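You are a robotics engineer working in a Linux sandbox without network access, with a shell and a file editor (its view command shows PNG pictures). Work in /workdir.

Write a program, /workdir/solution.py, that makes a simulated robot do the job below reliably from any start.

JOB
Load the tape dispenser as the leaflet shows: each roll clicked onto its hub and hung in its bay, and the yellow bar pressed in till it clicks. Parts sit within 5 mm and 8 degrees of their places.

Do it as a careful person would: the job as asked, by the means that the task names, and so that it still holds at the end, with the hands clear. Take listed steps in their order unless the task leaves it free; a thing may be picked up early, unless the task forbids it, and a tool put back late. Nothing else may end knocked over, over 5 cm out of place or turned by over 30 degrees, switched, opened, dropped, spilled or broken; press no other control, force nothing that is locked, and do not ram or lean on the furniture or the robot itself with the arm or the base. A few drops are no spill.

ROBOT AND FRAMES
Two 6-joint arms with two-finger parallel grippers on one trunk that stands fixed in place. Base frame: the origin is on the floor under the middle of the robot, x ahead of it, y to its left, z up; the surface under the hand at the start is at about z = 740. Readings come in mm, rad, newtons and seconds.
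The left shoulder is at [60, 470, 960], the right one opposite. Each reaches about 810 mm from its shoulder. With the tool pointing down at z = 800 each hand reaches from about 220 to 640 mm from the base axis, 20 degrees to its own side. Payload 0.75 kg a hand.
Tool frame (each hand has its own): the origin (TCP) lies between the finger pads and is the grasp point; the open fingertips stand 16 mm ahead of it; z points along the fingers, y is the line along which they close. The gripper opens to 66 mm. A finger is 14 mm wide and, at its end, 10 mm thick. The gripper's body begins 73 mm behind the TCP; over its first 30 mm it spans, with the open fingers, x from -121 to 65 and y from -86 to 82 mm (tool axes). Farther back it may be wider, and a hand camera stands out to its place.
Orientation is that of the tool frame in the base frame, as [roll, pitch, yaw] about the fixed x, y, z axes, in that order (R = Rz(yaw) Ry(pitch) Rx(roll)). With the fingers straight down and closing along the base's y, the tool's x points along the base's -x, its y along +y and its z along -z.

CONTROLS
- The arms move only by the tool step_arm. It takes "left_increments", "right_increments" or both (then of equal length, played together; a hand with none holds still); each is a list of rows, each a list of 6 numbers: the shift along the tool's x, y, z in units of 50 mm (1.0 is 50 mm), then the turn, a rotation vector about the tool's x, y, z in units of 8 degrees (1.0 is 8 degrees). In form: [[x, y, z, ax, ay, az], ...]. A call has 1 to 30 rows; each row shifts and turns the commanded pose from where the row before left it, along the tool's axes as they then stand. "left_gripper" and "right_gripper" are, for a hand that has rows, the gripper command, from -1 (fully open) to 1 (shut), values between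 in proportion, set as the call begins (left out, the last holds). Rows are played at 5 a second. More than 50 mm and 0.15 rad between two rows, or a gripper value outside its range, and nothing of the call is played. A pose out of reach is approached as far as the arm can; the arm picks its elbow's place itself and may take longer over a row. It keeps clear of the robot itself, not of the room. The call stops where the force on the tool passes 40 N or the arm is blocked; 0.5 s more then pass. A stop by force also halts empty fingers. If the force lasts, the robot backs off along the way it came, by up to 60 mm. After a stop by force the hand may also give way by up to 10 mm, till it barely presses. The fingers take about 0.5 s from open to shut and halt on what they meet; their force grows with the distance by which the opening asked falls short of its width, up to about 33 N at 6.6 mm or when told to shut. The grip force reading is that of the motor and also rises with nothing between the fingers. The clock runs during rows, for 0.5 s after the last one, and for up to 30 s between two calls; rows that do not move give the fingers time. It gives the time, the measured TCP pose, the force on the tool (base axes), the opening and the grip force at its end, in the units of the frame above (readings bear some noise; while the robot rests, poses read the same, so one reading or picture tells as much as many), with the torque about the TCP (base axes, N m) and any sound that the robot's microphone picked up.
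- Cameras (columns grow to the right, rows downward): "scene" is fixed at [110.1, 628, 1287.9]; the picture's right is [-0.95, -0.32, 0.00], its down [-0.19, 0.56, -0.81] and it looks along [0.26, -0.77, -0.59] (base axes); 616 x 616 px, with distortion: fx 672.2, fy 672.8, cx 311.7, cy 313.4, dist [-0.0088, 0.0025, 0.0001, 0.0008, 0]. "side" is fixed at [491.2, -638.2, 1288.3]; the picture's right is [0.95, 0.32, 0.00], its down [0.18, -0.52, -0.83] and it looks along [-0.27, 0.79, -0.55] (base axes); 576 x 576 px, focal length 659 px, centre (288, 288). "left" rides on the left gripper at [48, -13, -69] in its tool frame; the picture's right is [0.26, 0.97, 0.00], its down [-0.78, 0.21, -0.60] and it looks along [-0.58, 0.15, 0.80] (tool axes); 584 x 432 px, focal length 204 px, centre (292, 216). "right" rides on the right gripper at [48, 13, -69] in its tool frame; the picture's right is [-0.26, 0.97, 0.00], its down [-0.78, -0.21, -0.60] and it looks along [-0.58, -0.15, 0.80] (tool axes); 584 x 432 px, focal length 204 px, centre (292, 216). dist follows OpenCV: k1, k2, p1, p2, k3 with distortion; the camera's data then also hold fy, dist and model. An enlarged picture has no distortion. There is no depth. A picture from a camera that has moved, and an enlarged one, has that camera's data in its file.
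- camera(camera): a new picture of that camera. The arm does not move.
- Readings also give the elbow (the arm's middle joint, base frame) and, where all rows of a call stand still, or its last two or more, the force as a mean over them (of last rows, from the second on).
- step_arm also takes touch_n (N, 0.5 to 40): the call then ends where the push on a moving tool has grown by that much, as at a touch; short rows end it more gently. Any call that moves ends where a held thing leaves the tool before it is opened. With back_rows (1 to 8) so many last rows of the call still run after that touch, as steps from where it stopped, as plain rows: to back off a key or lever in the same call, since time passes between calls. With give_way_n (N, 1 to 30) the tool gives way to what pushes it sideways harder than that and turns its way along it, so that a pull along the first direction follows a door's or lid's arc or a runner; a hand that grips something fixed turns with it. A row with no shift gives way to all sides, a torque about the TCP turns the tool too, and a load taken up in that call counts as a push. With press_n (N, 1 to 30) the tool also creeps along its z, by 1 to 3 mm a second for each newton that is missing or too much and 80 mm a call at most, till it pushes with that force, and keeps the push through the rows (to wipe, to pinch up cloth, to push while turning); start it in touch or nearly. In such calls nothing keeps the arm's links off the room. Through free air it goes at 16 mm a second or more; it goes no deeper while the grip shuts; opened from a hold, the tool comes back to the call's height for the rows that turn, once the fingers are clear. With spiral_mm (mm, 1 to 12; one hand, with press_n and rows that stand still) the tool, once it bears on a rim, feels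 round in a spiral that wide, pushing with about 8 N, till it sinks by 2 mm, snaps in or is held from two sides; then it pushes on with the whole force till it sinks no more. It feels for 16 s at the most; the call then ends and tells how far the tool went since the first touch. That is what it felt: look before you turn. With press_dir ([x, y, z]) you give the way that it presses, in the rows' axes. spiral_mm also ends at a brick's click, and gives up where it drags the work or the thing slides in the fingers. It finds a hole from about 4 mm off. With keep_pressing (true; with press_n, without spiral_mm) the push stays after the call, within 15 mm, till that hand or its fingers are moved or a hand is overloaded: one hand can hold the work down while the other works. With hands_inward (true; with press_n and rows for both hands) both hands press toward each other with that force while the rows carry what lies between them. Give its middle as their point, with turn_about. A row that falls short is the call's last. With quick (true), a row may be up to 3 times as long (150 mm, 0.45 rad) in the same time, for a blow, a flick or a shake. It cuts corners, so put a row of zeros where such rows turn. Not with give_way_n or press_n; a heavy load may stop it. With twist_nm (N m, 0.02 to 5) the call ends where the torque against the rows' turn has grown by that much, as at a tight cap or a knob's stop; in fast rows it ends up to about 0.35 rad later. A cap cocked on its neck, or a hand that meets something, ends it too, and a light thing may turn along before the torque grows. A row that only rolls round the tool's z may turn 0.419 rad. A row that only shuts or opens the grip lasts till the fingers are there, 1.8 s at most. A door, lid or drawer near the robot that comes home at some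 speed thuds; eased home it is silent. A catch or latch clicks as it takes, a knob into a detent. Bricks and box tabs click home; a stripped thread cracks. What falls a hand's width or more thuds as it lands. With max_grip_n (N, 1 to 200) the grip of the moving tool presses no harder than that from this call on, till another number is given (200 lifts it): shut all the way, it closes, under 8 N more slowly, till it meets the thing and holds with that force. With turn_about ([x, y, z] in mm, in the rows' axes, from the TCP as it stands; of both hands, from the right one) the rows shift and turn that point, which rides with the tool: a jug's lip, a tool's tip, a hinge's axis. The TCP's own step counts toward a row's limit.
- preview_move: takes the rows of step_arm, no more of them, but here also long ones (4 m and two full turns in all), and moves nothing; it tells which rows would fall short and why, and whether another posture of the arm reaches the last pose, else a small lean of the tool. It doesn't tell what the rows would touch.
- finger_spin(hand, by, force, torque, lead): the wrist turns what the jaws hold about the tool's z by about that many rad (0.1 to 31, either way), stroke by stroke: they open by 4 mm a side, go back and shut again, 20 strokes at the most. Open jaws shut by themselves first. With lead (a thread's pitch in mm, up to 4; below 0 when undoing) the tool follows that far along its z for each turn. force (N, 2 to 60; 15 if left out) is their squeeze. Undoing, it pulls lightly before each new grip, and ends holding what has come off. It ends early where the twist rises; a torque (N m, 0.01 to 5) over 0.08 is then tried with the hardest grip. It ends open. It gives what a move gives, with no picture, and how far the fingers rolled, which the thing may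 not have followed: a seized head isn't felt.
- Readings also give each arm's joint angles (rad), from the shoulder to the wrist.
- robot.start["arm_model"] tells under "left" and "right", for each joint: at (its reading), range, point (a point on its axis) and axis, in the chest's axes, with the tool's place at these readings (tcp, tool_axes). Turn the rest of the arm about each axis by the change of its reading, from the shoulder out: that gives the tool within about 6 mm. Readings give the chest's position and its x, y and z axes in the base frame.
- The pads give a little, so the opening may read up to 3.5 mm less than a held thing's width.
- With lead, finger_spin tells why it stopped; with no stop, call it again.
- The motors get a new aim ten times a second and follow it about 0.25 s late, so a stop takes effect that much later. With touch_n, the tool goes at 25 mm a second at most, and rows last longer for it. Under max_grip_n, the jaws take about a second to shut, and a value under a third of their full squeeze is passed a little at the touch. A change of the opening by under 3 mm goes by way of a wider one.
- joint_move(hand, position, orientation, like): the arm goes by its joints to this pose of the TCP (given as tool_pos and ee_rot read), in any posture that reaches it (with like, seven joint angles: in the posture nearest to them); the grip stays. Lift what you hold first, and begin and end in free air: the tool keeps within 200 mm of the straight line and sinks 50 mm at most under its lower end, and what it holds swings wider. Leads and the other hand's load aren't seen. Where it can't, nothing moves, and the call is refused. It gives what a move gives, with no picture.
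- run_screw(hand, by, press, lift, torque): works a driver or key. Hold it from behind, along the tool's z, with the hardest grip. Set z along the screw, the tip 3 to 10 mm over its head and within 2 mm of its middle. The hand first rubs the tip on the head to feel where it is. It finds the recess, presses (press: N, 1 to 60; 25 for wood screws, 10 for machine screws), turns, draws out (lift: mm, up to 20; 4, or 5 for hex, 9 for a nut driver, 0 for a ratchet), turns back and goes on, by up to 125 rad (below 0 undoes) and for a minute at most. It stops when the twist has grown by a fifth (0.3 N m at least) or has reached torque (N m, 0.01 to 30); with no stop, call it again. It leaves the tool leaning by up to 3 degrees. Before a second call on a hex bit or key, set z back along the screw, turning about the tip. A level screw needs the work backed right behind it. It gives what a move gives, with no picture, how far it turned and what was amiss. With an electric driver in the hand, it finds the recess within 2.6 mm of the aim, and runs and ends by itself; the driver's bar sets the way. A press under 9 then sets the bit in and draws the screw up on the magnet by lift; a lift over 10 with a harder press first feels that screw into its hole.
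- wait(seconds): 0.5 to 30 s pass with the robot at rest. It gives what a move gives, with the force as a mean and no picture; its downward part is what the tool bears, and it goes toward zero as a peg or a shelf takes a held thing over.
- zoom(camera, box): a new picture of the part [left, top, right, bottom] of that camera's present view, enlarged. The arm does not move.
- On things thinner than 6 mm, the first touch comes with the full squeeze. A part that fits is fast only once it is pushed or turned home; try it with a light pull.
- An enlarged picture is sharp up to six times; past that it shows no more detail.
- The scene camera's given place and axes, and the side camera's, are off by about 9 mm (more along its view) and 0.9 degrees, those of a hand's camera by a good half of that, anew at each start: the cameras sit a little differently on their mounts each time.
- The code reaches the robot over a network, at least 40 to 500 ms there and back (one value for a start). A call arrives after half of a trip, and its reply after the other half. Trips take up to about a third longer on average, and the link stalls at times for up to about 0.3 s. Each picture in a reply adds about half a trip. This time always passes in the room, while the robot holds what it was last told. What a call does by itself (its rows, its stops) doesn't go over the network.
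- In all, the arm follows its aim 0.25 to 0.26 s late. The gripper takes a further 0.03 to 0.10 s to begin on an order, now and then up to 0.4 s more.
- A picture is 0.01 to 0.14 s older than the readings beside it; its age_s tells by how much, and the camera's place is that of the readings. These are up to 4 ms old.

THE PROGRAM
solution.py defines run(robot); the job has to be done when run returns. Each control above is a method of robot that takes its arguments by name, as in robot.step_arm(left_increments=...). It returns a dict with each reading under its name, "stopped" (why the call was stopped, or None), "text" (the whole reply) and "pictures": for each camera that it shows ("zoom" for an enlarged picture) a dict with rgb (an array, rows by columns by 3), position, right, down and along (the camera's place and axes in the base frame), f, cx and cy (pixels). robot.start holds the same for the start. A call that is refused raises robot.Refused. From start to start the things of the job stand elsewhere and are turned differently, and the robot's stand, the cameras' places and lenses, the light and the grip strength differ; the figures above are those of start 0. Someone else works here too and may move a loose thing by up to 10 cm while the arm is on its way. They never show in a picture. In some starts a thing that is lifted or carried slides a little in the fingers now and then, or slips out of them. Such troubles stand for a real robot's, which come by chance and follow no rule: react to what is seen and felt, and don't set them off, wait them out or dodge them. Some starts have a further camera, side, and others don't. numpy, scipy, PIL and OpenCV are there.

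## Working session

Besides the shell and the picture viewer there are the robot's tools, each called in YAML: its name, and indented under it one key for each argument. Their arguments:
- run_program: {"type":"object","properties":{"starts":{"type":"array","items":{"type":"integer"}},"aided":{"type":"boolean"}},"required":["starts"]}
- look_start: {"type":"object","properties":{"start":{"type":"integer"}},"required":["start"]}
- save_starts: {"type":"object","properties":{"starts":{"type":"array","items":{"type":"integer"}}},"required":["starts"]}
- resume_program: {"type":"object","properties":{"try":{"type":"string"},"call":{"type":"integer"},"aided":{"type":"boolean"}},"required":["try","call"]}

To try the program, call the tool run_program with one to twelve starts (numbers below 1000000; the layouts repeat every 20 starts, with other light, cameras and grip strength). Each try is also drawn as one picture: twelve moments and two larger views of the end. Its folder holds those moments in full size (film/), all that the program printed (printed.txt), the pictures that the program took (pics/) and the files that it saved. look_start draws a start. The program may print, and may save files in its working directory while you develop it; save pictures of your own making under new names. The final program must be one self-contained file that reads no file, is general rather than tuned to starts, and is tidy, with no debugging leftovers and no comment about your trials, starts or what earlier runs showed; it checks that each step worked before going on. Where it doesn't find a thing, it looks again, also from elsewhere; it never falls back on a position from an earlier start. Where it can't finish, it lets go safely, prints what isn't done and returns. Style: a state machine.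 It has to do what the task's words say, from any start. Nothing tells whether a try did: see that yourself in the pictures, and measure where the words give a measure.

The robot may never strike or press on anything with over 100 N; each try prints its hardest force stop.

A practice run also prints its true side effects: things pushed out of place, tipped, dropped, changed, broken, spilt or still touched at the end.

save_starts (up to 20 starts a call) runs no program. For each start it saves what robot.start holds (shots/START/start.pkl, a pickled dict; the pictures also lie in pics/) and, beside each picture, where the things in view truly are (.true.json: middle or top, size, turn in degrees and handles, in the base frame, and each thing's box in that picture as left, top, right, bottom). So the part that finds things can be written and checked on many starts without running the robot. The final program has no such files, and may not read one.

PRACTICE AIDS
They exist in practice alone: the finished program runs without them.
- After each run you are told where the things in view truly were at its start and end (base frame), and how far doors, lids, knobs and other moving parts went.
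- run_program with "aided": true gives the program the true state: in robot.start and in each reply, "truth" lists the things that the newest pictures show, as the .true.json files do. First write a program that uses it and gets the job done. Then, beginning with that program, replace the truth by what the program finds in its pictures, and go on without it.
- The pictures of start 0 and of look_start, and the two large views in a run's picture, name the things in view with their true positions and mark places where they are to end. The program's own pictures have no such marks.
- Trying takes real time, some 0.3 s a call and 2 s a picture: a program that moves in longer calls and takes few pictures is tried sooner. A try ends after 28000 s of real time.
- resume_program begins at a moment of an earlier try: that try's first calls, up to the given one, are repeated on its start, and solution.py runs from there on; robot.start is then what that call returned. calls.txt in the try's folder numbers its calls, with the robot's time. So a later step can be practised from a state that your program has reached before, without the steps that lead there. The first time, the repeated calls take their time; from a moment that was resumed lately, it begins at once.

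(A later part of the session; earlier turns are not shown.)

run_program:
  starts: [82,83,84,85,86,87,88,89,90,91,92,93]

```text
start 82: the program ran to its end; ended at 789 s after 364 calls; force stops 0; side effects: none; picture: runs/042_start82/film.png
truly, at the start (base frame, mm): tape dispenser middle [377.0, 64.0, 785.0], turned -87.0 degrees; narrow hub middle [465.0, 200.0, 793.0], turned -90.0 degrees; wide hub middle [465.0, -80.0, 799.0], turned -90.0 degrees; double-sided tape roll middle [351.0, 226.0, 752.0], turned -81.0 degrees; kraft tape roll middle [336.0, -87.0, 758.0], turned -173.0 degrees; tape rest bar middle [500.0, 71.0, 753.0], turned -86.0 degrees; strawberry drink middle [312.0, 329.0, 782.0], turned -20.0 degrees; mango drink middle [382.0, 329.0, 782.0], turned -20.0 degrees; kraft snack box lid lip middle [295.0, -272.0, 744.0], turned to 12.0 degrees (shut 90.0, open 0.0); kraft snack box right lid corner flap middle [386.0, -272.0, 743.0], turned to -0.0 degrees (shut 90.0, open 0.0); kraft snack box right lid tongue middle [387.0, -308.0, 744.0], turned to -0.0 degrees (shut 36.0, open 0.0); kraft snack box left lid corner flap middle [204.0, -272.0, 743.0], turned to -0.0 degrees (shut 90.0, open 0.0); mango drink middle [312.0, 397.0, 782.0], turned -90.0 degrees; strawberry drink middle [382.0, 397.0, 782.0], turned -55.0 degrees; leaflet middle [625.0, 79.0, 873.0], turned -90.0 degrees; kraft snack box left lid tongue middle [203.0, -308.0, 744.0], turned to -0.0 degrees (shut 36.0, open 0.0)
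truly, at the end (base frame, mm): tape dispenser middle [377.0, 64.0, 785.0], turned -87.0 degrees; narrow hub middle [393.0, 102.0, 812.0], turned -177.0 degrees; wide hub middle [396.0, 33.0, 812.0], turned 2.0 degrees; double-sided tape roll middle [393.0, 100.0, 812.0], turned -177.0 degrees; kraft tape roll middle [396.0, 34.0, 812.0], turned 2.0 degrees; tape rest bar middle [313.0, 61.0, 807.0], turned -87.0 degrees; mango drink middle [312.0, 397.0, 782.0], turned -90.0 degrees; strawberry drink middle [382.0, 397.0, 782.0], turned -55.0 degrees; strawberry drink middle [312.0, 465.0, 782.0], turned -90.0 degrees; mango drink middle [382.0, 465.0, 782.0], turned -55.0 degrees; strawberry drink middle [312.0, 329.0, 782.0], turned -20.0 degrees; mango drink middle [382.0, 329.0, 782.0], turned -20.0 degrees; mango drink middle [452.0, 397.0, 782.0], turned 15.0 degrees; strawberry drink middle [452.0, 465.0, 782.0], turned 15.0 degrees; kraft snack box back wall middle [295.0, -436.0, 740.0], turned to -0.0 degrees (shut 90.0, open 0.0); kraft snack box right lid skirt middle [384.0, -346.0, 743.0], turned to 12.0 degrees (shut 90.0, open 0.0)
truly, parts that move: kraft snack box lid lip turns from 90 (shut) to 0 (open) degrees: 12 at the start, 12 to 12 on the way, 12 at the end; kraft snack box right lid corner flap turns from 90 (shut) to 0 (open) degrees: -0 at the start, -0 to -0 on the way, -0 at the end; kraft snack box right lid tongue turns from 36 (shut) to 0 (open) degrees: -0 at the start, -0 to -0 on the way, -0 at the end; kraft snack box left lid corner flap turns from 90 (shut) to 0 (open) degrees: -0 at the start, -0 to -0 on the way, -0 at the end; kraft snack box left lid tongue turns from 36 (shut) to 0 (open) degrees: -0 at the start, -0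 to -0 on the way, -0 at the end; kraft snack box back wall turns from 90 (shut) to 0 (open) degrees: -0 at the start, -0 to -0 on the way, -0 at the end; kraft snack box right lid skirt turns from 90 (shut) to 0 (open) degrees: 12 at the start, 12 to 12 on the way, 12 at the end; kraft snack box right back corner flap turns from 90 (shut) to 0 (open) degrees: 0 at the start, 0 to 0 on the way, 0 at the end
Setback: something is in the way of the right hand.
The dispenser is loaded.

start 83: the program ran to its end; ended at 602 s after 327 calls; force stops 0; side effects: none; picture: runs/042_start83/film.png
truly, at the start (base frame, mm): tape dispenser middle [323.0, 69.0, 785.0], turned -178.0 degrees; narrow hub middle [465.0, 200.0, 793.0], turned -90.0 degrees; wide hub middle [465.0, -80.0, 799.0], turned -90.0 degrees; double-sided tape roll middle [334.0, 225.0, 752.0], turned -90.0 degrees; kraft tape roll middle [351.0, -86.0, 758.0], turned -89.0 degrees; tape rest bar middle [455.0, 50.0, 753.0], turned -75.0 degrees; strawberry drink middle [312.0, 329.0, 782.0], turned -20.0 degrees; mango drink middle [382.0, 329.0, 782.0], turned -20.0 degrees; leaflet middle [621.0, 60.0, 873.0], turned -90.0 degrees; kraft snack box lid lip middle [295.0, -272.0, 744.0], turned to 12.0 degrees (shut 90.0, open 0.0); kraft snack box left lid corner flap middle [204.0, -272.0, 743.0], turned to -0.0 degrees (shut 90.0, open 0.0); kraft snack box right lid corner flap middle [386.0, -272.0, 743.0], turned to -0.0 degrees (shut 90.0, open 0.0); mango drink middle [312.0, 397.0, 782.0], turned -90.0 degrees; strawberry drink middle [382.0, 397.0, 782.0], turned -55.0 degrees; kraft snack box left lid tongue middle [203.0, -308.0, 744.0], turned to -0.0 degrees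 (shut 36.0, open 0.0); kraft snack box right lid tongue middle [387.0, -308.0, 744.0], turned to -0.0 degrees (shut 36.0, open 0.0)
truly, at the end (base frame, mm): tape dispenser middle [323.0, 69.0, 785.0], turned -178.0 degrees; narrow hub middle [362.0, 53.0, 812.0], turned 92.0 degrees; wide hub middle [293.0, 49.0, 812.0], turned -88.0 degrees; double-sided tape roll middle [361.0, 53.0, 812.0], turned 92.0 degrees; kraft tape roll middle [294.0, 49.0, 812.0], turned -88.0 degrees; tape rest bar middle [320.0, 133.0, 807.0], turned 2.0 degrees; mango drink middle [312.0, 397.0, 782.0], turned -90.0 degrees; strawberry drink middle [382.0, 397.0, 782.0], turned -55.0 degrees; strawberry drink middle [312.0, 329.0, 782.0], turned -20.0 degrees; strawberry drink middle [312.0, 465.0, 782.0], turned -90.0 degrees; mango drink middle [382.0, 329.0, 782.0], turned -20.0 degrees; mango drink middle [382.0, 465.0, 782.0], turned -55.0 degrees; mango drink middle [452.0, 397.0, 782.0], turned 15.0 degrees; strawberry drink middle [452.0, 465.0, 782.0], turned 15.0 degrees; kraft snack box right lid skirt middle [385.0, -345.0, 743.0], turned to 12.0 degrees (shut 90.0, open 0.0); kraft snack box right back corner flap middle [380.0, -440.0, 740.0], turned to 0.0 degrees (shut 90.0, open 0.0)
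truly, parts that move: kraft snack box lid lip turns from 90 (shut) to 0 (open) degrees: 12 at the start, 12 to 12 on the way, 12 at the end; kraft snack box left lid corner flap turns from 90 (shut) to 0 (open) degrees: -0 at the start, -0 to -0 on the way, -0 at the end; kraft snack box right lid corner flap turns from 90 (shut) to 0 (open) degrees: -0 at the start, -0 to -0 on the way, -0 at the end; kraft snack box left lid tongue turns from 36 (shut) to 0 (open) degrees: -0 at the start, -0 to -0 on the way, -0 at the end; kraft snack box right lid tongue turns from 36 (shut) to 0 (open) degrees: -0 at the start, -0 to -0 on the way, -0 at the end; kraft snack box back wall turns from 90 (shut) to 0 (open) degrees: -0 at the start, -0 to -0 on the way, -0 at the end; kraft snack box right lid skirt turns from 90 (shut) to 0 (open) degrees: 12 at the start, 12 to 12 on the way, 12 at the end; kraft snack box right back corner flap turns from 90 (shut) to 0 (open) degrees: 0 at the start, 0 to 0 on the way, 0 at the end
The dispenser is loaded.

start 84: the program ran to its end; ended at 671 s after 366 calls; force stops 0; side effects: none; picture: runs/042_start84/film.png
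truly, at the start (base frame, mm): tape dispenser middle [419.0, 106.0, 785.0], turned -82.0 degrees; narrow hub middle [515.0, 250.0, 793.0], turned -90.0 degrees; wide hub middle [515.0, -30.0, 799.0], turned -90.0 degrees; double-sided tape roll middle [399.0, 259.0, 752.0], turned 2.0 degrees; kraft tape roll middle [382.0, -63.0, 758.0], turned -180.0 degrees; tape rest bar middle [537.0, 95.0, 753.0], turned -90.0 degrees; mango drink middle [432.0, 379.0, 782.0], turned -20.0 degrees; strawberry drink middle [362.0, 379.0, 782.0], turned -20.0 degrees; strawberry drink middle [432.0, 447.0, 782.0], turned -55.0 degrees; mango drink middle [362.0, 447.0, 782.0], turned -90.0 degrees; mango drink middle [502.0, 447.0, 782.0], turned 15.0 degrees; mango drink middle [432.0, 515.0, 782.0], turned -55.0 degrees; leaflet middle [671.0, 110.0, 873.0], turned -90.0 degrees; strawberry drink middle [362.0, 515.0, 782.0], turned -90.0 degrees; strawberry drink middle [502.0, 515.0, 782.0], turned 15.0 degrees; kraft snack box left lid corner flap middle [254.0, -222.0, 743.0], turned to -0.0 degrees (shut 90.0, open 0.0)
truly, at the end (base frame, mm): tape dispenser middle [381.0, 117.0, 785.0], turned -85.0 degrees; narrow hub middle [396.0, 155.0, 812.0], turned -175.0 degrees; wide hub middle [402.0, 87.0, 812.0], turned 6.0 degrees; double-sided tape roll middle [396.0, 154.0, 812.0], turned 5.0 degrees; kraft tape roll middle [402.0, 89.0, 812.0], turned 6.0 degrees; tape rest bar middle [317.0, 111.0, 807.0], turned 95.0 degrees; strawberry drink middle [362.0, 379.0, 782.0], turned -20.0 degrees; mango drink middle [362.0, 447.0, 782.0], turned -90.0 degrees; mango drink middle [432.0, 379.0, 782.0], turned -20.0 degrees; strawberry drink middle [432.0, 447.0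, 782.0], turned -55.0 degrees; strawberry drink middle [362.0, 515.0, 782.0], turned -90.0 degrees; kraft snack box back wall middle [345.0, -386.0, 740.0], turned to -0.0 degrees (shut 90.0, open 0.0); mango drink middle [432.0, 515.0, 782.0], turned -55.0 degrees; kraft snack box middle [345.0, -475.0, 740.0], turned 0.0 degrees; kraft snack box left back corner flap middle [261.0, -390.0, 740.0], turned to 0.0 degrees (shut 90.0, open 0.0); kraft snack box left back tongue middle [229.0, -436.0, 750.0], turned to -0.0 degrees (shut 65.0, open 0.0)
truly, parts that move: kraft snack box left lid corner flap turns from 90 (shut) to 0 (open) degrees: -0 at the start, -0 to -0 on the way, -0 at the end; kraft snack box lid lip turns from 90 (shut) to 0 (open) degrees: 12 at the start, 12 to 12 on the way, 12 at the end; kraft snack box right lid corner flap turns from 90 (shut) to 0 (open) degrees: -0 at the start, -0 to -0 on the way, -0 at the end; kraft snack box back wall turns from 90 (shut) to 0 (open) degrees: -0 at the start, -0 to -0 on the way, -0 at the end; kraft snack box left back corner flap turns from 90 (shut) to 0 (open) degrees: 0 at the start, 0 to 0 on the way, 0 at the end; kraft snack box left back tongue turns from 65 (shut) to 0 (open) degrees: -0 at the start, -0 to -0 on the way, -0 at the end; kraft snack box right back corner flap turns from 90 (shut) to 0 (open) degrees: 0 at the start, 0 to 0 on the way, 0 at the end; kraft snack box left wall turns from 90 (shut) to 0 (open) degrees: 12 at the start, 12 to 12 on the way, 12 at the end
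Setback: the dispenser is not where it was.
The dispenser is loaded.

start 85: the program ran to its end; ended at 739 s after 349 calls; force stops 0; side effects: none; picture: runs/042_start85/film.png
truly, at the start (base frame, mm): tape dispenser middle [481.0, 51.0, 785.0], turned -89.0 degrees; narrow hub middle [565.0, 200.0, 793.0], turned -90.0 degrees; wide hub middle [565.0, -80.0, 799.0], turned -90.0 degrees; double-sided tape roll middle [436.0, 203.0, 752.0], turned -81.0 degrees; kraft tape roll middle [408.0, -97.0, 758.0], turned 80.0 degrees; tape rest bar middle [592.0, 58.0, 753.0], turned -94.0 degrees; kraft snack box left lid corner flap middle [304.0, -272.0, 743.0], turned to -0.0 degrees (shut 90.0, open 0.0); kraft snack box lid lip middle [395.0, -272.0, 744.0], turned to 12.0 degrees (shut 90.0, open 0.0); kraft snack box left lid tongue middle [303.0, -308.0, 744.0], turned to -0.0 degrees (shut 36.0, open 0.0); strawberry drink middle [412.0, 329.0, 782.0], turned -20.0 degrees; kraft snack box right lid corner flap middle [486.0, -272.0, 743.0], turned to -0.0 degrees (shut 90.0, open 0.0); kraft snack box left lid skirt middle [306.0, -346.0, 743.0], turned to 12.0 degrees (shut 90.0, open 0.0); kraft snack box lid middle [395.0, -345.0, 740.0], turned to -0.0 degrees (shut 90.0, open 0.0); kraft snack box right lid tongue middle [487.0, -308.0, 744.0], turned to -0.0 degrees (shut 36.0, open 0.0); mango drink middle [482.0, 329.0, 782.0], turned -20.0 degrees; kraft snack box right lid skirt middle [484.0, -346.0, 743.0], turned to 12.0 degrees (shut 90.0, open 0.0)
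truly, at the end (base frame, mm): tape dispenser middle [481.0, 51.0, 785.0], turned -89.0 degrees; narrow hub middle [498.0, 87.0, 812.0], turned -179.0 degrees; wide hub middle [499.0, 20.0, 812.0], turned 1.0 degrees; double-sided tape roll middle [498.0, 86.0, 812.0], turned -179.0 degrees; kraft tape roll middle [499.0, 21.0, 812.0], turned -179.0 degrees; tape rest bar middle [417.0, 50.0, 807.0], turned -89.0 degrees; mango drink middle [412.0, 397.0, 782.0], turned -90.0 degrees; strawberry drink middle [412.0, 465.0, 782.0], turned -90.0 degrees; strawberry drink middle [412.0, 329.0, 782.0], turned -20.0 degrees; strawberry drink middle [482.0, 397.0, 782.0], turned -55.0 degrees; kraft snack box left lid skirt middle [306.0, -346.0, 743.0], turned to 12.0 degrees (shut 90.0, open 0.0); kraft snack box left back corner flap middle [311.0, -440.0, 740.0], turned to 0.0 degrees (shut 90.0, open 0.0); mango drink middle [482.0, 465.0, 782.0], turned -55.0 degrees; kraft snack box left back tongue middle [279.0, -486.0, 750.0], turned to -0.0 degrees (shut 65.0, open 0.0); kraft snack box back wall middle [395.0, -436.0, 740.0], turned to -0.0 degrees (shut 90.0, open 0.0); mango drink middle [482.0, 329.0, 782.0], turned -20.0 degrees
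truly, parts that move: kraft snack box left lid corner flap turns from 90 (shut) to 0 (open) degrees: -0 at the start, -0 to -0 on the way, -0 at the end; kraft snack box lid lip turns from 90 (shut) to 0 (open) degrees: 12 at the start, 12 to 12 on the way, 12 at the end; kraft snack box left lid tongue turns from 36 (shut) to 0 (open) degrees: -0 at the start, -0 to -0 on the way, -0 at the end; kraft snack box right lid corner flap turns from 90 (shut) to 0 (open) degrees: -0 at the start, -0 to -0 on the way, -0 at the end; kraft snack box left lid skirt turns from 90 (shut) to 0 (open) degrees: 12 at the start, 12 to 12 on the way, 12 at the end; kraft snack box lid turns from 90 (shut) to 0 (open) degrees: -0 at the start, -0 to -0 on the way, -0 at the end; kraft snack box right lid tongue turns from 36 (shut) to 0 (open) degrees: -0 at the start, -0 to -0 on the way, -0 at the end; kraft snack box right lid skirt turns from 90 (shut) to 0 (open) degrees: 12 at the start, 12 to 12 on the way, 12 at the end
The dispenser is loaded.

start 86: the program ran to its end; ended at 720 s after 375 calls; force stops 0; side effects: none; picture: runs/042_start86/film.png
truly, at the start (base frame, mm): tape dispenser middle [485.0, -39.0, 785.0], turned -91.0 degrees; narrow hub middle [565.0, 100.0, 793.0], turned -90.0 degrees; wide hub middle [565.0, -180.0, 799.0], turned -90.0 degrees; double-sided tape roll middle [434.0, 120.0, 752.0], turned -76.0 degrees; kraft tape roll middle [394.0, -211.0, 758.0], turned 80.0 degrees; tape rest bar middle [598.0, -45.0, 753.0], turned -91.0 degrees; strawberry drink middle [412.0, 229.0, 782.0], turned -20.0 degrees; mango drink middle [482.0, 229.0, 782.0], turned -20.0 degrees; kraft snack box lid lip middle [395.0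, -372.0, 744.0], turned to 12.0 degrees (shut 90.0, open 0.0); mango drink middle [412.0, 297.0, 782.0], turned -90.0 degrees; kraft snack box left lid corner flap middle [304.0, -372.0, 743.0], turned to -0.0 degrees (shut 90.0, open 0.0); kraft snack box left lid tongue middle [303.0, -408.0, 744.0], turned to -0.0 degrees (shut 36.0, open 0.0); kraft snack box right lid corner flap middle [486.0, -372.0, 743.0], turned to -0.0 degrees (shut 90.0, open 0.0); kraft snack box lid middle [395.0, -445.0, 740.0], turned to -0.0 degrees (shut 90.0, open 0.0); kraft snack box right lid tongue middle [487.0, -408.0, 744.0], turned to -0.0 degrees (shut 36.0, open 0.0); strawberry drink middle [482.0, 297.0, 782.0], turned -55.0 degrees
truly, at the end (base frame, mm): tape dispenser middle [448.0, -33.0, 785.0], turned -91.0 degrees; narrow hub middle [466.0, 4.0, 812.0], turned 178.0 degrees; wide hub middle [465.0, -64.0, 812.0], turned -1.0 degrees; double-sided tape roll middle [466.0, 2.0, 812.0], turned 178.0 degrees; kraft tape roll middle [465.0, -63.0, 812.0], turned 179.0 degrees; tape rest bar middle [384.0, -32.0, 807.0], turned -91.0 degrees; strawberry drink middle [412.0, 365.0, 782.0], turned -90.0 degrees; mango drink middle [412.0, 297.0, 782.0], turned -90.0 degrees; kraft snack box left lid tongue middle [303.0, -408.0, 744.0], turned to -0.0 degrees (shut 36.0, open 0.0); kraft snack box left lid corner flap middle [304.0, -372.0, 743.0], turned to -0.0 degrees (shut 90.0, open 0.0); kraft snack box left lid skirt middle [306.0, -446.0, 743.0], turned to 12.0 degrees (shut 90.0, open 0.0); kraft snack box lid lip middle [395.0, -372.0, 744.0], turned to 12.0 degrees (shut 90.0, open 0.0); mango drink middle [482.0, 365.0, 782.0], turned -55.0 degrees;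 kraft snack box lid middle [395.0, -445.0, 740.0], turned to -0.0 degrees (shut 90.0, open 0.0); strawberry drink middle [482.0, 297.0, 782.0], turned -55.0 degrees; strawberry drink middle [412.0, 229.0, 782.0], turned -20.0 degrees
truly, parts that move: kraft snack box lid lip turns from 90 (shut) to 0 (open) degrees: 12 at the start, 12 to 12 on the way, 12 at the end; kraft snack box left lid corner flap turns from 90 (shut) to 0 (open) degrees: -0 at the start, -0 to -0 on the way, -0 at the end; kraft snack box left lid tongue turns from 36 (shut) to 0 (open) degrees: -0 at the start, -0 to -0 on the way, -0 at the end; kraft snack box right lid corner flap turns from 90 (shut) to 0 (open) degrees: -0 at the start, -0 to -0 on the way, -0 at the end; kraft snack box lid turns from 90 (shut) to 0 (open) degrees: -0 at the start, -0 to -0 on the way, -0 at the end; kraft snack box right lid tongue turns from 36 (shut) to 0 (open) degrees: -0 at the start, -0 to -0 on the way, -0 at the end; kraft snack box left lid skirt turns from 90 (shut) to 0 (open) degrees: 12 at the start, 12 to 12 on the way, 12 at the end; kraft snack box right lid skirt turns from 90 (shut) to 0 (open) degrees: 12 at the start, 12 to 12 on the way, 12 at the end
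The dispenser is loaded.

start 87: the program ran to its end; ended at 658 s after 349 calls; force stops 0; side effects: none; picture: runs/042_start87/film.png
truly, at the start (base frame, mm): tape dispenser middle [430.0, 98.0, 785.0], turned -91.0 degrees; narrow hub middle [515.0, 250.0, 793.0], turned -90.0 degrees; wide hub middle [515.0, -30.0, 799.0], turned -90.0 degrees; double-sided tape roll middle [403.0, 269.0, 752.0], turned -88.0 degrees; kraft tape roll middle [390.0, -54.0, 758.0], turned -83.0 degrees; tape rest bar middle [541.0, 107.0, 753.0], turned -88.0 degrees; strawberry drink middle [362.0, 379.0, 782.0], turned -20.0 degrees; mango drink middle [432.0, 379.0, 782.0], turned -20.0 degrees; kraft snack box lid lip middle [345.0, -222.0, 744.0], turned to 12.0 degrees (shut 90.0, open 0.0); mango drink middle [362.0, 447.0, 782.0], turned -90.0 degrees; kraft snack box left lid corner flap middle [254.0, -222.0, 743.0], turned to -0.0 degrees (shut 90.0, open 0.0); strawberry drink middle [432.0, 447.0, 782.0], turned -55.0 degrees; kraft snack box right lid corner flap middle [436.0, -222.0, 743.0], turned to -0.0 degrees (shut 90.0, open 0.0); kraft snack box left lid tongue middle [253.0, -258.0, 744.0], turned to -0.0 degrees (shut 36.0, open 0.0); kraft snack box right lid tongue middle [437.0, -258.0, 744.0], turned to -0.0 degrees (shut 36.0, open 0.0); kraft snack box lid middle [345.0, -295.0, 740.0], turned to -0.0 degrees (shut 90.0, open 0.0)
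truly, at the end (base frame, mm): tape dispenser middle [430.0, 98.0, 785.0], turned -91.0 degrees; narrow hub middle [449.0, 134.0, 812.0], turned 179.0 degrees; wide hub middle [448.0, 65.0, 812.0], turned -1.0 degrees; double-sided tape roll middle [449.0, 133.0, 812.0], turned 179.0 degrees; kraft tape roll middle [448.0, 67.0, 812.0], turned -1.0 degrees; tape rest bar middle [366.0, 99.0, 807.0], turned -91.0 degrees; strawberry drink middle [362.0, 379.0, 782.0], turned -20.0 degrees; mango drink middle [362.0, 447.0, 782.0], turned -90.0 degrees; mango drink middle [432.0, 379.0, 782.0], turned -20.0 degrees; strawberry drink middle [432.0, 447.0, 782.0], turned -55.0 degrees; strawberry drink middle [362.0, 515.0, 782.0], turned -90.0 degrees; mango drink middle [432.0, 515.0, 782.0], turned -55.0 degrees; kraft snack box back wall middle [345.0, -386.0, 740.0], turned to -0.0 degrees (shut 90.0, open 0.0); kraft snack box middle [345.0, -475.0, 740.0], turned 0.0 degrees; kraft snack box left back corner flap middle [261.0, -390.0, 740.0], turned to 0.0 degrees (shut 90.0, open 0.0); mango drink middle [502.0, 447.0, 782.0], turned 15.0 degrees
truly, parts that move: kraft snack box lid lip turns from 90 (shut) to 0 (open) degrees: 12 at the start, 12 to 12 on the way, 12 at the end; kraft snack box left lid corner flap turns from 90 (shut) to 0 (open) degrees: -0 at the start, -0 to -0 on the way, -0 at the end; kraft snack box right lid corner flap turns from 90 (shut) to 0 (open) degrees: -0 at the start, -0 to -0 on the way, -0 at the end; kraft snack box left lid tongue turns from 36 (shut) to 0 (open) degrees: -0 at the start, -0 to -0 on the way, -0 at the end; kraft snack box right lid tongue turns from 36 (shut) to 0 (open) degrees: -0 at the start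, -0 to -0 on the way, -0 at the end; kraft snack box lid turns from 90 (shut) to 0 (open) degrees: -0 at the start, -0 to -0 on the way, -0 at the end; kraft snack box back wall turns from 90 (shut) to 0 (open) degrees: -0 at the start, -0 to -0 on the way, -0 at the end; kraft snack box left back corner flap turns from 90 (shut) to 0 (open) degrees: 0 at the start, 0 to 0 on the way, 0 at the end
The dispenser is loaded.

start 88: the program ran to its end; ended at 831 s after 363 calls; force stops 0; side effects: none; picture: runs/042_start88/film.png
truly, at the start (base frame, mm): tape dispenser middle [404.0, 3.0, 785.0], turned -97.0 degrees; narrow hub middle [515.0, 150.0, 793.0], turned -90.0 degrees; wide hub middle [515.0, -130.0, 799.0], turned -90.0 degrees; double-sided tape roll middle [362.0, 159.0, 752.0], turned -179.0 degrees; kraft tape roll middle [358.0, -166.0, 758.0], turned 141.0 degrees; tape rest bar middle [531.0, 24.0, 753.0], turned -79.0 degrees; strawberry drink middle [362.0, 279.0, 782.0], turned -20.0 degrees; mango drink middle [432.0, 279.0, 782.0], turned -20.0 degrees; mango drink middle [362.0, 347.0, 782.0], turned -90.0 degrees; strawberry drink middle [432.0, 347.0, 782.0], turned -55.0 degrees; kraft snack box lid lip middle [345.0, -322.0, 744.0], turned to 12.0 degrees (shut 90.0, open 0.0); kraft snack box left lid corner flap middle [254.0, -322.0, 743.0], turned to -0.0 degrees (shut 90.0, open 0.0); kraft snack box right lid corner flap middle [436.0, -322.0, 743.0], turned to -0.0 degrees (shut 90.0, open 0.0); mango drink middle [502.0, 347.0, 782.0], turned 15.0 degrees; kraft snack box left lid tongue middle [253.0, -358.0, 744.0], turned to -0.0 degrees (shut 36.0, open 0.0); kraft snack box right lid tongue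 middle [437.0, -358.0, 744.0], turned to -0.0 degrees (shut 36.0, open 0.0)
truly, at the end (base frame, mm): tape dispenser middle [404.0, 3.0, 785.0], turned -97.0 degrees; narrow hub middle [426.0, 36.0, 812.0], turned 173.0 degrees; wide hub middle [419.0, -31.0, 812.0], turned -6.0 degrees; double-sided tape roll middle [426.0, 35.0, 812.0], turned -7.0 degrees; kraft tape roll middle [419.0, -30.0, 812.0], turned -6.0 degrees; tape rest bar middle [341.0, 10.0, 807.0], turned -96.0 degrees; strawberry drink middle [362.0, 415.0, 782.0], turned -90.0 degrees; mango drink middle [362.0, 347.0, 782.0], turned -90.0 degrees; mango drink middle [432.0, 415.0, 782.0], turned -55.0 degrees; strawberry drink middle [432.0, 347.0, 782.0], turned -55.0 degrees; strawberry drink middle [362.0, 279.0, 782.0], turned -20.0 degrees; kraft snack box lid middle [345.0, -395.0, 740.0], turned to -0.0 degrees (shut 90.0, open 0.0); mango drink middle [432.0, 279.0, 782.0], turned -20.0 degrees; kraft snack box lid lip middle [345.0, -322.0, 744.0], turned to 12.0 degrees (shut 90.0, open 0.0); kraft snack box left lid skirt middle [256.0, -395.0, 743.0], turned to 12.0 degrees (shut 90.0, open 0.0); strawberry drink middle [502.0, 415.0, 782.0], turned 15.0 degrees
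truly, parts that move: kraft snack box lid lip turns from 90 (shut) to 0 (open) degrees: 12 at the start, 12 to 12 on the way, 12 at the end; kraft snack box left lid corner flap turns from 90 (shut) to 0 (open) degrees: -0 at the start, -0 to -0 on the way, -0 at the end; kraft snack box right lid corner flap turns from 90 (shut) to 0 (open) degrees: -0 at the start, -0 to -0 on the way, -0 at the end; kraft snack box left lid tongue turns from 36 (shut) to 0 (open) degrees: -0 at the start, -0 to -0 on the way, -0 at the end; kraft snack box right lid tongue turns from 36 (shut) to 0 (open) degrees: -0 at the start, -0 to -0 on the way, -0 at the end; kraft snack box lid turns from 90 (shut) to 0 (open) degrees: -0 at the start, -0 to -0 on the way, -0 at the end; kraft snack box left lid skirt turns from 90 (shut) to 0 (open) degrees: 12 at the start, 12 to 12 on the way, 12 at the end; kraft snack box back wall turns from 90 (shut) to 0 (open) degrees: -0 at the start, -0 to -0 on the way, -0 at the end
Setback: the white roll is not where it was.
The dispenser is loaded.

start 89: the program ran to its end; ended at 669 s after 329 calls; force stops 0; side effects: none; picture: runs/042_start89/film.png
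truly, at the start (base frame, mm): tape dispenser middle [380.0, 11.0, 785.0], turned -97.0 degrees; narrow hub middle [465.0, 150.0, 793.0], turned -90.0 degrees; wide hub middle [465.0, -130.0, 799.0], turned -90.0 degrees; double-sided tape roll middle [341.0, 170.0, 752.0], turned -8.0 degrees; kraft tape roll middle [318.0, -151.0, 758.0], turned 40.0 degrees; tape rest bar middle [497.0, 15.0, 753.0], turned -91.0 degrees; strawberry drink middle [312.0, 279.0, 782.0], turned -20.0 degrees; mango drink middle [382.0, 279.0, 782.0], turned -20.0 degrees; leaflet middle [626.0, 10.0, 873.0], turned -91.0 degrees; mango drink middle [312.0, 347.0, 782.0], turned -90.0 degrees; strawberry drink middle [382.0, 347.0, 782.0], turned -55.0 degrees; kraft snack box right lid corner flap middle [386.0, -322.0, 743.0], turned to -0.0 degrees (shut 90.0, open 0.0); kraft snack box lid lip middle [295.0, -322.0, 744.0], turned to 12.0 degrees (shut 90.0, open 0.0); mango drink middle [452.0, 347.0, 782.0], turned 15.0 degrees; kraft snack box right lid tongue middle [387.0, -358.0, 744.0], turned to -0.0 degrees (shut 36.0, open 0.0); kraft snack box left lid corner flap middle [204.0, -322.0, 743.0], turned to -0.0 degrees (shut 90.0, open 0.0)
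truly, at the end (base frame, mm): tape dispenser middle [380.0, 11.0, 785.0], turned -97.0 degrees; narrow hub middle [402.0, 45.0, 812.0], turned 173.0 degrees; wide hub middle [393.0, -22.0, 812.0], turned -7.0 degrees; double-sided tape roll middle [402.0, 43.0, 812.0], turned 173.0 degrees; kraft tape roll middle [394.0, -21.0, 812.0], turned 173.0 degrees; tape rest bar middle [316.0, 19.0, 807.0], turned -97.0 degrees; strawberry drink middle [312.0, 415.0, 782.0], turned -90.0 degrees; mango drink middle [382.0, 415.0, 782.0], turned -55.0 degrees; mango drink middle [312.0, 347.0, 782.0], turned -90.0 degrees; strawberry drink middle [382.0, 347.0, 782.0], turned -55.0 degrees; strawberry drink middle [452.0, 415.0, 782.0], turned 15.0 degrees; strawberry drink middle [312.0, 279.0, 782.0], turned -20.0 degrees; mango drink middle [452.0, 347.0, 782.0], turned 15.0 degrees; mango drink middle [382.0, 279.0, 782.0], turned -20.0 degrees; kraft snack box right lid skirt middle [385.0, -395.0, 743.0], turned to 12.0 degrees (shut 90.0, open 0.0); kraft snack box right lid tongue middle [387.0, -358.0, 744.0], turned to -0.0 degrees (shut 36.0, open 0.0)
truly, parts that move: kraft snack box right lid corner flap turns from 90 (shut) to 0 (open) degrees: -0 at the start, -0 to -0 on the way, -0 at the end; kraft snack box lid lip turns from 90 (shut) to 0 (open) degrees: 12 at the start, 12 to 12 on the way, 12 at the end; kraft snack box right lid tongue turns from 36 (shut) to 0 (open) degrees: -0 at the start, -0 to -0 on the way, -0 at the end; kraft snack box left lid corner flap turns from 90 (shut) to 0 (open) degrees: -0 at the start, -0 to -0 on the way, -0 at the end; kraft snack box right lid skirt turns from 90 (shut) to 0 (open) degrees: 12 at the start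, 12 to 12 on the way, 12 at the end; kraft snack box lid turns from 90 (shut) to 0 (open) degrees: -0 at the start, -0 to -0 on the way, -0 at the end; kraft snack box back wall turns from 90 (shut) to 0 (open) degrees: -0 at the start, -0 to -0 on the way, -0 at the end; kraft snack box right back corner flap turns from 90 (shut) to 0 (open) degrees: 0 at the start, 0 to 0 on the way, 0 at the end
The dispenser is loaded.

start 90: the program ran to its end; ended at 650 s after 358 calls; force stops 0; side effects: none; picture: runs/042_start90/film.png
truly, at the start (base frame, mm): tape dispenser middle [424.0, 110.0, 785.0], turned -90.0 degrees; narrow hub middle [515.0, 250.0, 793.0], turned -90.0 degrees; wide hub middle [515.0, -30.0, 799.0], turned -90.0 degrees; double-sided tape roll middle [385.0, 273.0, 752.0], turned -73.0 degrees; kraft tape roll middle [382.0, -50.0, 758.0], turned 49.0 degrees; tape rest bar middle [549.0, 101.0, 753.0], turned -98.0 degrees; strawberry drink middle [362.0, 379.0, 782.0], turned -20.0 degrees; mango drink middle [432.0, 379.0, 782.0], turned -20.0 degrees; kraft snack box lid lip middle [345.0, -222.0, 744.0], turned to 12.0 degrees (shut 90.0, open 0.0); kraft snack box left lid corner flap middle [254.0, -222.0, 743.0], turned to -0.0 degrees (shut 90.0, open 0.0); kraft snack box right lid corner flap middle [436.0, -222.0, 743.0], turned to -0.0 degrees (shut 90.0, open 0.0); kraft snack box left lid tongue middle [253.0, -258.0, 744.0], turned to -0.0 degrees (shut 36.0, open 0.0); mango drink middle [362.0, 447.0, 782.0], turned -90.0 degrees; kraft snack box right lid tongue middle [437.0, -258.0, 744.0], turned to -0.0 degrees (shut 36.0, open 0.0); leaflet middle [680.0, 188.0, 873.0], turned -90.0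 degrees; kraft snack box lid middle [345.0, -295.0, 740.0], turned to -0.0 degrees (shut 90.0, open 0.0)
truly, at the end (base frame, mm): tape dispenser middle [424.0, 110.0, 785.0], turned -90.0 degrees; narrow hub middle [442.0, 147.0, 812.0], turned -180.0 degrees; wide hub middle [442.0, 78.0, 812.0], turned 0.0 degrees; double-sided tape roll middle [442.0, 145.0, 812.0], turned -180.0 degrees; kraft tape roll middle [442.0, 80.0, 812.0], turned 0.0 degrees; tape rest bar middle [360.0, 110.0, 807.0], turned -90.0 degrees; strawberry drink middle [362.0, 379.0, 782.0], turned -20.0 degrees; mango drink middle [362.0, 447.0, 782.0], turned -90.0 degrees; mango drink middle [432.0, 379.0, 782.0], turned -20.0 degrees; strawberry drink middle [432.0, 447.0, 782.0], turned -55.0 degrees; strawberry drink middle [362.0, 515.0, 782.0], turned -90.0 degrees; kraft snack box back wall middle [345.0, -386.0, 740.0], turned to -0.0 degrees (shut 90.0, open 0.0); mango drink middle [432.0, 515.0, 782.0], turned -55.0 degrees; kraft snack box left back corner flap middle [261.0, -390.0, 740.0], turned to 0.0 degrees (shut 90.0, open 0.0); kraft snack box middle [345.0, -475.0, 740.0], turned 0.0 degrees; kraft snack box left back tongue middle [229.0, -436.0, 750.0], turned to -0.0 degrees (shut 65.0, open 0.0)
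truly, parts that move: kraft snack box lid lip turns from 90 (shut) to 0 (open) degrees: 12 at the start, 12 to 12 on the way, 12 at the end; kraft snack box left lid corner flap turns from 90 (shut) to 0 (open) degrees: -0 at the start, -0 to -0 on the way, -0 at the end; kraft snack box right lid corner flap turns from 90 (shut) to 0 (open) degrees: -0 at the start, -0 to -0 on the way, -0 at the end; kraft snack box left lid tongue turns from 36 (shut) to 0 (open) degrees: -0 at the start, -0 to -0 on the way, -0 at the end; kraft snack box right lid tongue turns from 36 (shut) to 0 (open) degrees: -0 at the start, -0 to -0 on the way, -0 at the end; kraft snack box lid turns from 90 (shut) to 0 (open) degrees: -0 at the start, -0 to -0 on the way, -0 at the end; kraft snack box back wall turns from 90 (shut) to 0 (open) degrees: -0 at the start, -0 to -0 on the way, -0 at the end; kraft snack box left back corner flap turns from 90 (shut) to 0 (open) degrees: 0 at the start, 0 to 0 on the way, 0 at the end
The dispenser is loaded.

start 91: the program ran to its end; ended at 763 s after 397 calls; force stops 0; side effects: none; picture: runs/042_start91/film.png
truly, at the start (base frame, mm): tape dispenser middle [371.0, 71.0, 785.0], turned -89.0 degrees; narrow hub middle [465.0, 200.0, 793.0], turned -90.0 degrees; wide hub middle [465.0, -80.0, 799.0], turned -90.0 degrees; double-sided tape roll middle [349.0, 217.0, 752.0], turned -90.0 degrees; kraft tape roll middle [328.0, -110.0, 758.0], turned 57.0 degrees; tape rest bar middle [479.0, 48.0, 753.0], turned -89.0 degrees; strawberry drink middle [312.0, 329.0, 782.0], turned -20.0 degrees; mango drink middle [382.0, 329.0, 782.0], turned -20.0 degrees; leaflet middle [630.0, 53.0, 873.0], turned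 -90.0 degrees; kraft snack box lid lip middle [295.0, -272.0, 744.0], turned to 12.0 degrees (shut 90.0, open 0.0); kraft snack box right lid corner flap middle [386.0, -272.0, 743.0], turned to -0.0 degrees (shut 90.0, open 0.0); kraft snack box left lid corner flap middle [204.0, -272.0, 743.0], turned to -0.0 degrees (shut 90.0, open 0.0); mango drink middle [312.0, 397.0, 782.0], turned -90.0 degrees; strawberry drink middle [382.0, 397.0, 782.0], turned -55.0 degrees; kraft snack box right lid tongue middle [387.0, -308.0, 744.0], turned to -0.0 degrees (shut 36.0, open 0.0); kraft snack box left lid tongue middle [203.0, -308.0, 744.0], turned to -0.0 degrees (shut 36.0, open 0.0)
truly, at the end (base frame, mm): tape dispenser middle [371.0, 71.0, 785.0], turned -89.0 degrees; narrow hub middle [388.0, 107.0, 812.0], turned 1.0 degrees; wide hub middle [389.0, 40.0, 812.0], turned 1.0 degrees; double-sided tape roll middle [388.0, 106.0, 812.0], turned 1.0 degrees; kraft tape roll middle [389.0, 42.0, 812.0], turned -179.0 degrees; tape rest bar middle [307.0, 70.0, 807.0], turned -89.0 degrees; mango drink middle [312.0, 397.0, 782.0], turned -90.0 degrees; strawberry drink middle [382.0, 397.0, 782.0], turned -55.0 degrees; strawberry drink middle [312.0, 465.0, 782.0], turned -90.0 degrees; strawberry drink middle [312.0, 329.0, 782.0], turned -20.0 degrees; mango drink middle [382.0, 465.0, 782.0], turned -55.0 degrees; mango drink middle [382.0, 329.0, 782.0], turned -20.0 degrees; mango drink middle [452.0, 397.0, 782.0], turned 15.0 degrees; strawberry drink middle [452.0, 465.0, 782.0], turned 15.0 degrees; kraft snack box right lid skirt middle [384.0, -346.0, 743.0], turned to 12.0 degrees (shut 90.0, open 0.0); kraft snack box back wall middle [295.0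, -436.0, 740.0], turned to -0.0 degrees (shut 90.0, open 0.0)
truly, parts that move: kraft snack box lid lip turns from 90 (shut) to 0 (open) degrees: 12 at the start, 12 to 12 on the way, 12 at the end; kraft snack box right lid corner flap turns from 90 (shut) to 0 (open) degrees: -0 at the start, -0 to -0 on the way, -0 at the end; kraft snack box left lid corner flap turns from 90 (shut) to 0 (open) degrees: -0 at the start, -0 to -0 on the way, -0 at the end; kraft snack box right lid tongue turns from 36 (shut) to 0 (open) degrees: -0 at the start, -0 to -0 on the way, -0 at the end; kraft snack box left lid tongue turns from 36 (shut) to 0 (open) degrees: -0 at the start, -0 to -0 on the way, -0 at the end; kraft snack box right lid skirt turns from 90 (shut) to 0 (open) degrees: 12 at the start, 12 to 12 on the way, 12 at the end; kraft snack box back wall turns from 90 (shut) to 0 (open) degrees: -0 at the start, -0 to -0 on the way, -0 at the end; kraft snack box right back corner flap turns from 90 (shut) to 0 (open) degrees: 0 at the start, 0 to 0 on the way, 0 at the end
Setback: the kraft reel slipped from the right hand.
The dispenser is loaded.

start 92: the program ran to its end; ended at 707 s after 357 calls; force stops 0; side effects: none; picture: runs/042_start92/film.png
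truly, at the start (base frame, mm): tape dispenser middle [319.0, 73.0, 785.0], turned -2.0 degrees; narrow hub middle [465.0, 200.0, 793.0], turned -90.0 degrees; wide hub middle [465.0, -80.0, 799.0], turned -90.0 degrees; double-sided tape roll middle [358.0, 233.0, 752.0], turned -91.0 degrees; kraft tape roll middle [345.0, -112.0, 758.0], turned -81.0 degrees; tape rest bar middle [419.0, 65.0, 753.0], turned -83.0 degrees; mango drink middle [382.0, 329.0, 782.0], turned -20.0 degrees; strawberry drink middle [312.0, 329.0, 782.0], turned -20.0 degrees; kraft snack box lid lip middle [295.0, -272.0, 744.0], turned to 12.0 degrees (shut 90.0, open 0.0); kraft snack box right lid corner flap middle [386.0, -272.0, 743.0], turned to -0.0 degrees (shut 90.0, open 0.0); strawberry drink middle [382.0, 397.0, 782.0], turned -55.0 degrees; kraft snack box left lid corner flap middle [204.0, -272.0, 743.0], turned to -0.0 degrees (shut 90.0, open 0.0); mango drink middle [312.0, 397.0, 782.0], turned -90.0 degrees; kraft snack box right lid tongue middle [387.0, -308.0, 744.0], turned to -0.0 degrees (shut 36.0, open 0.0); mango drink middle [452.0, 397.0, 782.0], turned 15.0 degrees; leaflet middle [627.0, 58.0, 873.0], turned -89.0 degrees
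truly, at the end (base frame, mm): tape dispenser middle [319.0, 73.0, 785.0], turned -2.0 degrees; narrow hub middle [282.0, 93.0, 812.0], turned -92.0 degrees; wide hub middle [348.0, 91.0, 812.0], turned 88.0 degrees; double-sided tape roll middle [283.0, 93.0, 812.0], turned -92.0 degrees; kraft tape roll middle [347.0, 91.0, 812.0], turned 88.0 degrees; tape rest bar middle [316.0, 9.0, 807.0], turned -2.0 degrees; mango drink middle [312.0, 397.0, 782.0], turned -90.0 degrees; strawberry drink middle [382.0, 397.0, 782.0], turned -55.0 degrees; strawberry drink middle [312.0, 465.0, 782.0], turned -90.0 degrees; mango drink middle [382.0, 465.0, 782.0], turned -55.0 degrees; strawberry drink middle [312.0, 329.0, 782.0], turned -20.0 degrees; mango drink middle [382.0, 329.0, 782.0], turned -20.0 degrees; mango drink middle [452.0, 397.0, 782.0], turned 15.0 degrees; strawberry drink middle [452.0, 465.0, 782.0], turned 15.0 degrees; kraft snack box right lid skirt middle [384.0, -346.0, 743.0], turned to 12.0 degrees (shut 90.0, open 0.0); kraft snack box right back corner flap middle [379.0, -440.0, 740.0], turned to 0.0 degrees (shut 90.0, open 0.0)
truly, parts that move: kraft snack box lid lip turns from 90 (shut) to 0 (open) degrees: 12 at the start, 12 to 12 on the way, 12 at the end; kraft snack box right lid corner flap turns from 90 (shut) to 0 (open) degrees: -0 at the start, -0 to -0 on the way, -0 at the end; kraft snack box left lid corner flap turns from 90 (shut) to 0 (open) degrees: -0 at the start, -0 to -0 on the way, -0 at the end; kraft snack box right lid tongue turns from 36 (shut) to 0 (open) degrees: -0 at the start, -0 to -0 on the way, -0 at the end; kraft snack box right lid skirt turns from 90 (shut) to 0 (open) degrees: 12 at the start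, 12 to 12 on the way, 12 at the end; kraft snack box back wall turns from 90 (shut) to 0 (open) degrees: -0 at the start, -0 to -0 on the way, -0 at the end; kraft snack box right back corner flap turns from 90 (shut) to 0 (open) degrees: 0 at the start, 0 to 0 on the way, 0 at the end; kraft snack box lid turns from 90 (shut) to 0 (open) degrees: -0 at the start, -0 to -0 on the way, -0 at the end
The dispenser is loaded.

start 93: the program ran to its end; ended at 836 s after 440 calls; force stops 0; side effects: none; picture: runs/042_start93/film.png
truly, at the start (base frame, mm): tape dispenser middle [444.0, 57.0, 785.0], turned -93.0 degrees; narrow hub middle [515.0, 200.0, 793.0], turned -90.0 degrees; wide hub middle [515.0, -80.0, 799.0], turned -90.0 degrees; double-sided tape roll middle [395.0, 217.0, 752.0], turned 7.0 degrees; kraft tape roll middle [373.0, -109.0, 758.0], turned -160.0 degrees; tape rest bar middle [552.0, 60.0, 753.0], turned -90.0 degrees; kraft snack box lid lip middle [345.0, -272.0, 744.0], turned to 12.0 degrees (shut 90.0, open 0.0); kraft snack box right lid corner flap middle [436.0, -272.0, 743.0], turned to -0.0 degrees (shut 90.0, open 0.0); kraft snack box left lid corner flap middle [254.0, -272.0, 743.0], turned to -0.0 degrees (shut 90.0, open 0.0); kraft snack box right lid tongue middle [437.0, -308.0, 744.0], turned to -0.0 degrees (shut 36.0, open 0.0); kraft snack box lid middle [345.0, -345.0, 740.0], turned to -0.0 degrees (shut 90.0, open 0.0); kraft snack box left lid tongue middle [253.0, -308.0, 744.0], turned to -0.0 degrees (shut 36.0, open 0.0); kraft snack box right lid skirt middle [434.0, -346.0, 743.0], turned to 12.0 degrees (shut 90.0, open 0.0); kraft snack box left lid skirt middle [256.0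, -346.0, 743.0], turned to 12.0 degrees (shut 90.0, open 0.0); kraft drinks carrier middle [405.0, 600.0, 765.0], turned -90.0 degrees; kraft snack box back wall middle [345.0, -436.0, 740.0], turned to -0.0 degrees (shut 90.0, open 0.0)
truly, at the end (base frame, mm): tape dispenser middle [444.0, 58.0, 785.0], turned -93.0 degrees; narrow hub middle [463.0, 92.0, 812.0], turned 177.0 degrees; wide hub middle [460.0, 24.0, 812.0], turned -3.0 degrees; double-sided tape roll middle [463.0, 91.0, 812.0], turned -3.0 degrees; kraft tape roll middle [460.0, 26.0, 812.0], turned -3.0 degrees; tape rest bar middle [380.0, 61.0, 807.0], turned -93.0 degrees; mango drink middle [362.0, 397.0, 782.0], turned -90.0 degrees; strawberry drink middle [362.0, 465.0, 782.0], turned -90.0 degrees; strawberry drink middle [362.0, 329.0, 782.0], turned -20.0 degrees; strawberry drink middle [432.0, 397.0, 782.0], turned -55.0 degrees; mango drink middle [432.0, 465.0, 782.0], turned -55.0 degrees; mango drink middle [432.0, 329.0, 782.0], turned -20.0 degrees; kraft snack box back wall middle [345.0, -436.0, 740.0], turned to -0.0 degrees (shut 90.0, open 0.0); kraft snack box lid middle [345.0, -345.0, 740.0], turned to -0.0 degrees (shut 90.0, open 0.0); mango drink middle [502.0, 397.0, 782.0], turned 15.0 degrees; kraft snack box left back corner flap middle [261.0, -440.0, 740.0], turned to 0.0 degrees (shut 90.0, open 0.0)
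truly, parts that move: kraft snack box lid lip turns from 90 (shut) to 0 (open) degrees: 12 at the start, 12 to 12 on the way, 12 at the end; kraft snack box right lid corner flap turns from 90 (shut) to 0 (open) degrees: -0 at the start, -0 to -0 on the way, -0 at the end; kraft snack box left lid corner flap turns from 90 (shut) to 0 (open) degrees: -0 at the start, -0 to -0 on the way, -0 at the end; kraft snack box right lid tongue turns from 36 (shut) to 0 (open) degrees: -0 at the start, -0 to -0 on the way, -0 at the end; kraft snack box lid turns from 90 (shut) to 0 (open) degrees: -0 at the start, -0 to -0 on the way, -0 at the end; kraft snack box left lid tongue turns from 36 (shut) to 0 (open) degrees: -0 at the start, -0 to -0 on the way, -0 at the end; kraft snack box right lid skirt turns from 90 (shut) to 0 (open) degrees: 12 at the start, 12 to 12 on the way, 12 at the end; kraft snack box left lid skirt turns from 90 (shut) to 0 (open) degrees: 12 at the start, 12 to 12 on the way, 12 at the end
Setback: the white roll is not where it was.
Setback: the kraft reel slipped from the right hand.
The dispenser is loaded.
```

```bash
cd /workdir; ls runs/042_start82 runs/042_start82/film; head -3 runs/042_start82/calls.txt | cut -c1-200; cat tools/m.py; python - <<'EOF'
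import math
D={82:((377,64,-87),(393,102,-177),(396,33,2),(313,61,-87)),83:((323,69,-178),(362,53,92),(293,49,-88),(320,133,2)),84:((381,117,-85),(396,155,-175),(402,87,6),(317,111,95)),
85:((481,51,-89),(498,87,-179),(499,20,1),(417,50,-89)),86:((448,-33,-91),(466,4,178),(465,-64,-1),(384,-32,-91)),87:((430,98,-91),(449,134,179),(448,65,-1),(366,99,-91)),
88:((404,3,-97),(426,36,173),(419,-31,-6),(341,10,-96)),89:((380,11,-97),(402,45,173),(393,-22,-7),(316,19,-97)),90:((424,110,-90),(442,147,-180),(442,78,0),(360,110,-90)),
91:((371,71,-89),(388,107,1),(389,40,1),(307,70,-89)),92:((319,73,-2),(282,93,-92),(348,91,88),(316,9,-2)),93:((444,58,-93),(463,92,177),(460,24,-3),(380,61,-93))}
for s,(d,*ps) in D.items():
    c,n=math.cos(math.radians(d[2])),math.sin(math.radians(d[2]))
    print(s,[(round((p[0]-d[0])*c+(p[1]-d[1])*n,1),round(-(p[0]-d[0])*n+(p[1]-d[1])*c,1),(p[2]-d[2]+45)%90-45) for p in ps])
EOF
sed -n 108,120p solution.py
```

```text
runs/042_start82:
calls.txt
film
film.png
pics
printed.txt
solution.py

runs/042_start82/film:
00_0s.png
01_33s.png
02_90s.png
03_115s.png
04_148s.png
05_192s.png
06_259s.png
07_323s.png
08_402s.png
09_500s.png
10_667s.png
11_789s.png
1 5.8 s joint_move
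2 7.3 s wait
3 8.9 s joint_move
import sys,cv2,numpy as np
# usage: m.py out cols scale files...
out,cols,sc=sys.argv[1],int(sys.argv[2]),float(sys.argv[3])
ims=[cv2.imread(f) for f in sys.argv[4:]]
ims=[cv2.resize(i,None,fx=sc,fy=sc,interpolation=cv2.INTER_AREA if sc<1 else cv2.INTER_CUBIC) for i in ims]
H=max(i.shape[0] for i in ims);W=max(i.shape[1] for i in ims)
rows=(len(ims)+cols-1)//cols
M=np.zeros((rows*H,cols*W,3),np.uint8)
for k,(i,f) in enumerate(zip(ims,sys.argv[4:])):
    i=i.copy(); cv2.putText(i,f.split('/')[-1][:-4],(3,12),0,0.4,(0,255,255),1)
    M[k//cols*H:k//cols*H+i.shape[0],k%cols*W:k%cols*W+i.shape[1]]=i
cv2.imwrite(out,M)
82 [(-37.1, 18.0, 0), (32.0, 17.4, -1), (-0.4, -64.1, 0)]
83 [(-38.4, 17.4, 0), (30.7, 18.9, 0), (0.8, -64.1, 0)]
84 [(-36.5, 18.3, 0), (31.7, 18.3, 1), (0.4, -64.3, 0)]
85 [(-35.7, 17.6, 0), (31.3, 17.5, 0), (-0.1, -64.0, 0)]
86 [(-37.3, 17.4, -1), (30.7, 17.5, 0), (0.1, -64.0, 0)]
87 [(-36.3, 18.4, 0), (32.7, 18.6, 0), (0.1, -64.0, 0)]
88 [(-35.4, 17.8, 0), (31.9, 19.0, 1), (0.7, -63.4, 1)]
89 [(-36.4, 17.7, 0), (31.2, 16.9, 0), (-0.1, -64.5, 0)]
90 [(-37.0, 18.0, 0), (32.0, 18.0, 0), (-0.0, -64.0, 0)]
91 [(-35.7, 17.6, 0), (31.3, 17.5, 0), (-0.1, -64.0, 0)]
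92 [(-37.7, 18.7, 0), (28.4, 19.0, 0), (-0.8, -64.1, 0)]
93 [(-34.9, 17.2, 0), (33.1, 17.8, 0), (0.4, -64.1, 0)]
WOOD = (0.52, -0.26, 0.1), (0.12, 0.12, 0.75)
BLACK = (0.19, 0.12, -1.3), (0.12, 0.12, 0.75)

# The dispenser: its post with the sockets for the bar's pegs, and its walls with the seats for the axles.
POST_TOP, POST_Y, PEG_X, PEG_LENGTH = 63.5, -64.0, 40.0, 10.0
WALL_TOP, SEAT_Y, SEAT_Z = 90.0, 18.0, 72.0
BAR_HEIGHT, BAR_WIDTH = 26.0, 18.0
# A hub on its stand: the height of its axle's end over the table, and of its flange's faces over that end.
AXLE_END, FLANGE_LOW, FLANGE_HIGH = 25.0, 15.0, 16.0
# Radii of a roll's bore, of its cardboard core and of an axle; SOLID is the inner radius of a tube with no bore.
BORE, CORE, AXLE, SOLID = 38.0, 39.9, 6.0, -99.0
# The middle of a fingertip in the tool frame.
FINGERTIP, PAD_X = 16.0, 3.3
```

```bash
cd /workdir; mkdir -p /tmp/ends; rm -f /tmp/ends/*; for s in 82 83 84 85 86 87 88 89 90 91 92 93; do cp runs/042_start$s/film/11_*.png /tmp/ends/$s.png; done; python tools/m.py /tmp/a.png 4 0.8 /tmp/ends/*.png; python -c "
import cv2; print(cv2.imread('/tmp/a.png').shape)"; ls runs/042_start82/pics | wc -l
```

```text
(960, 2048, 3)
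164
```

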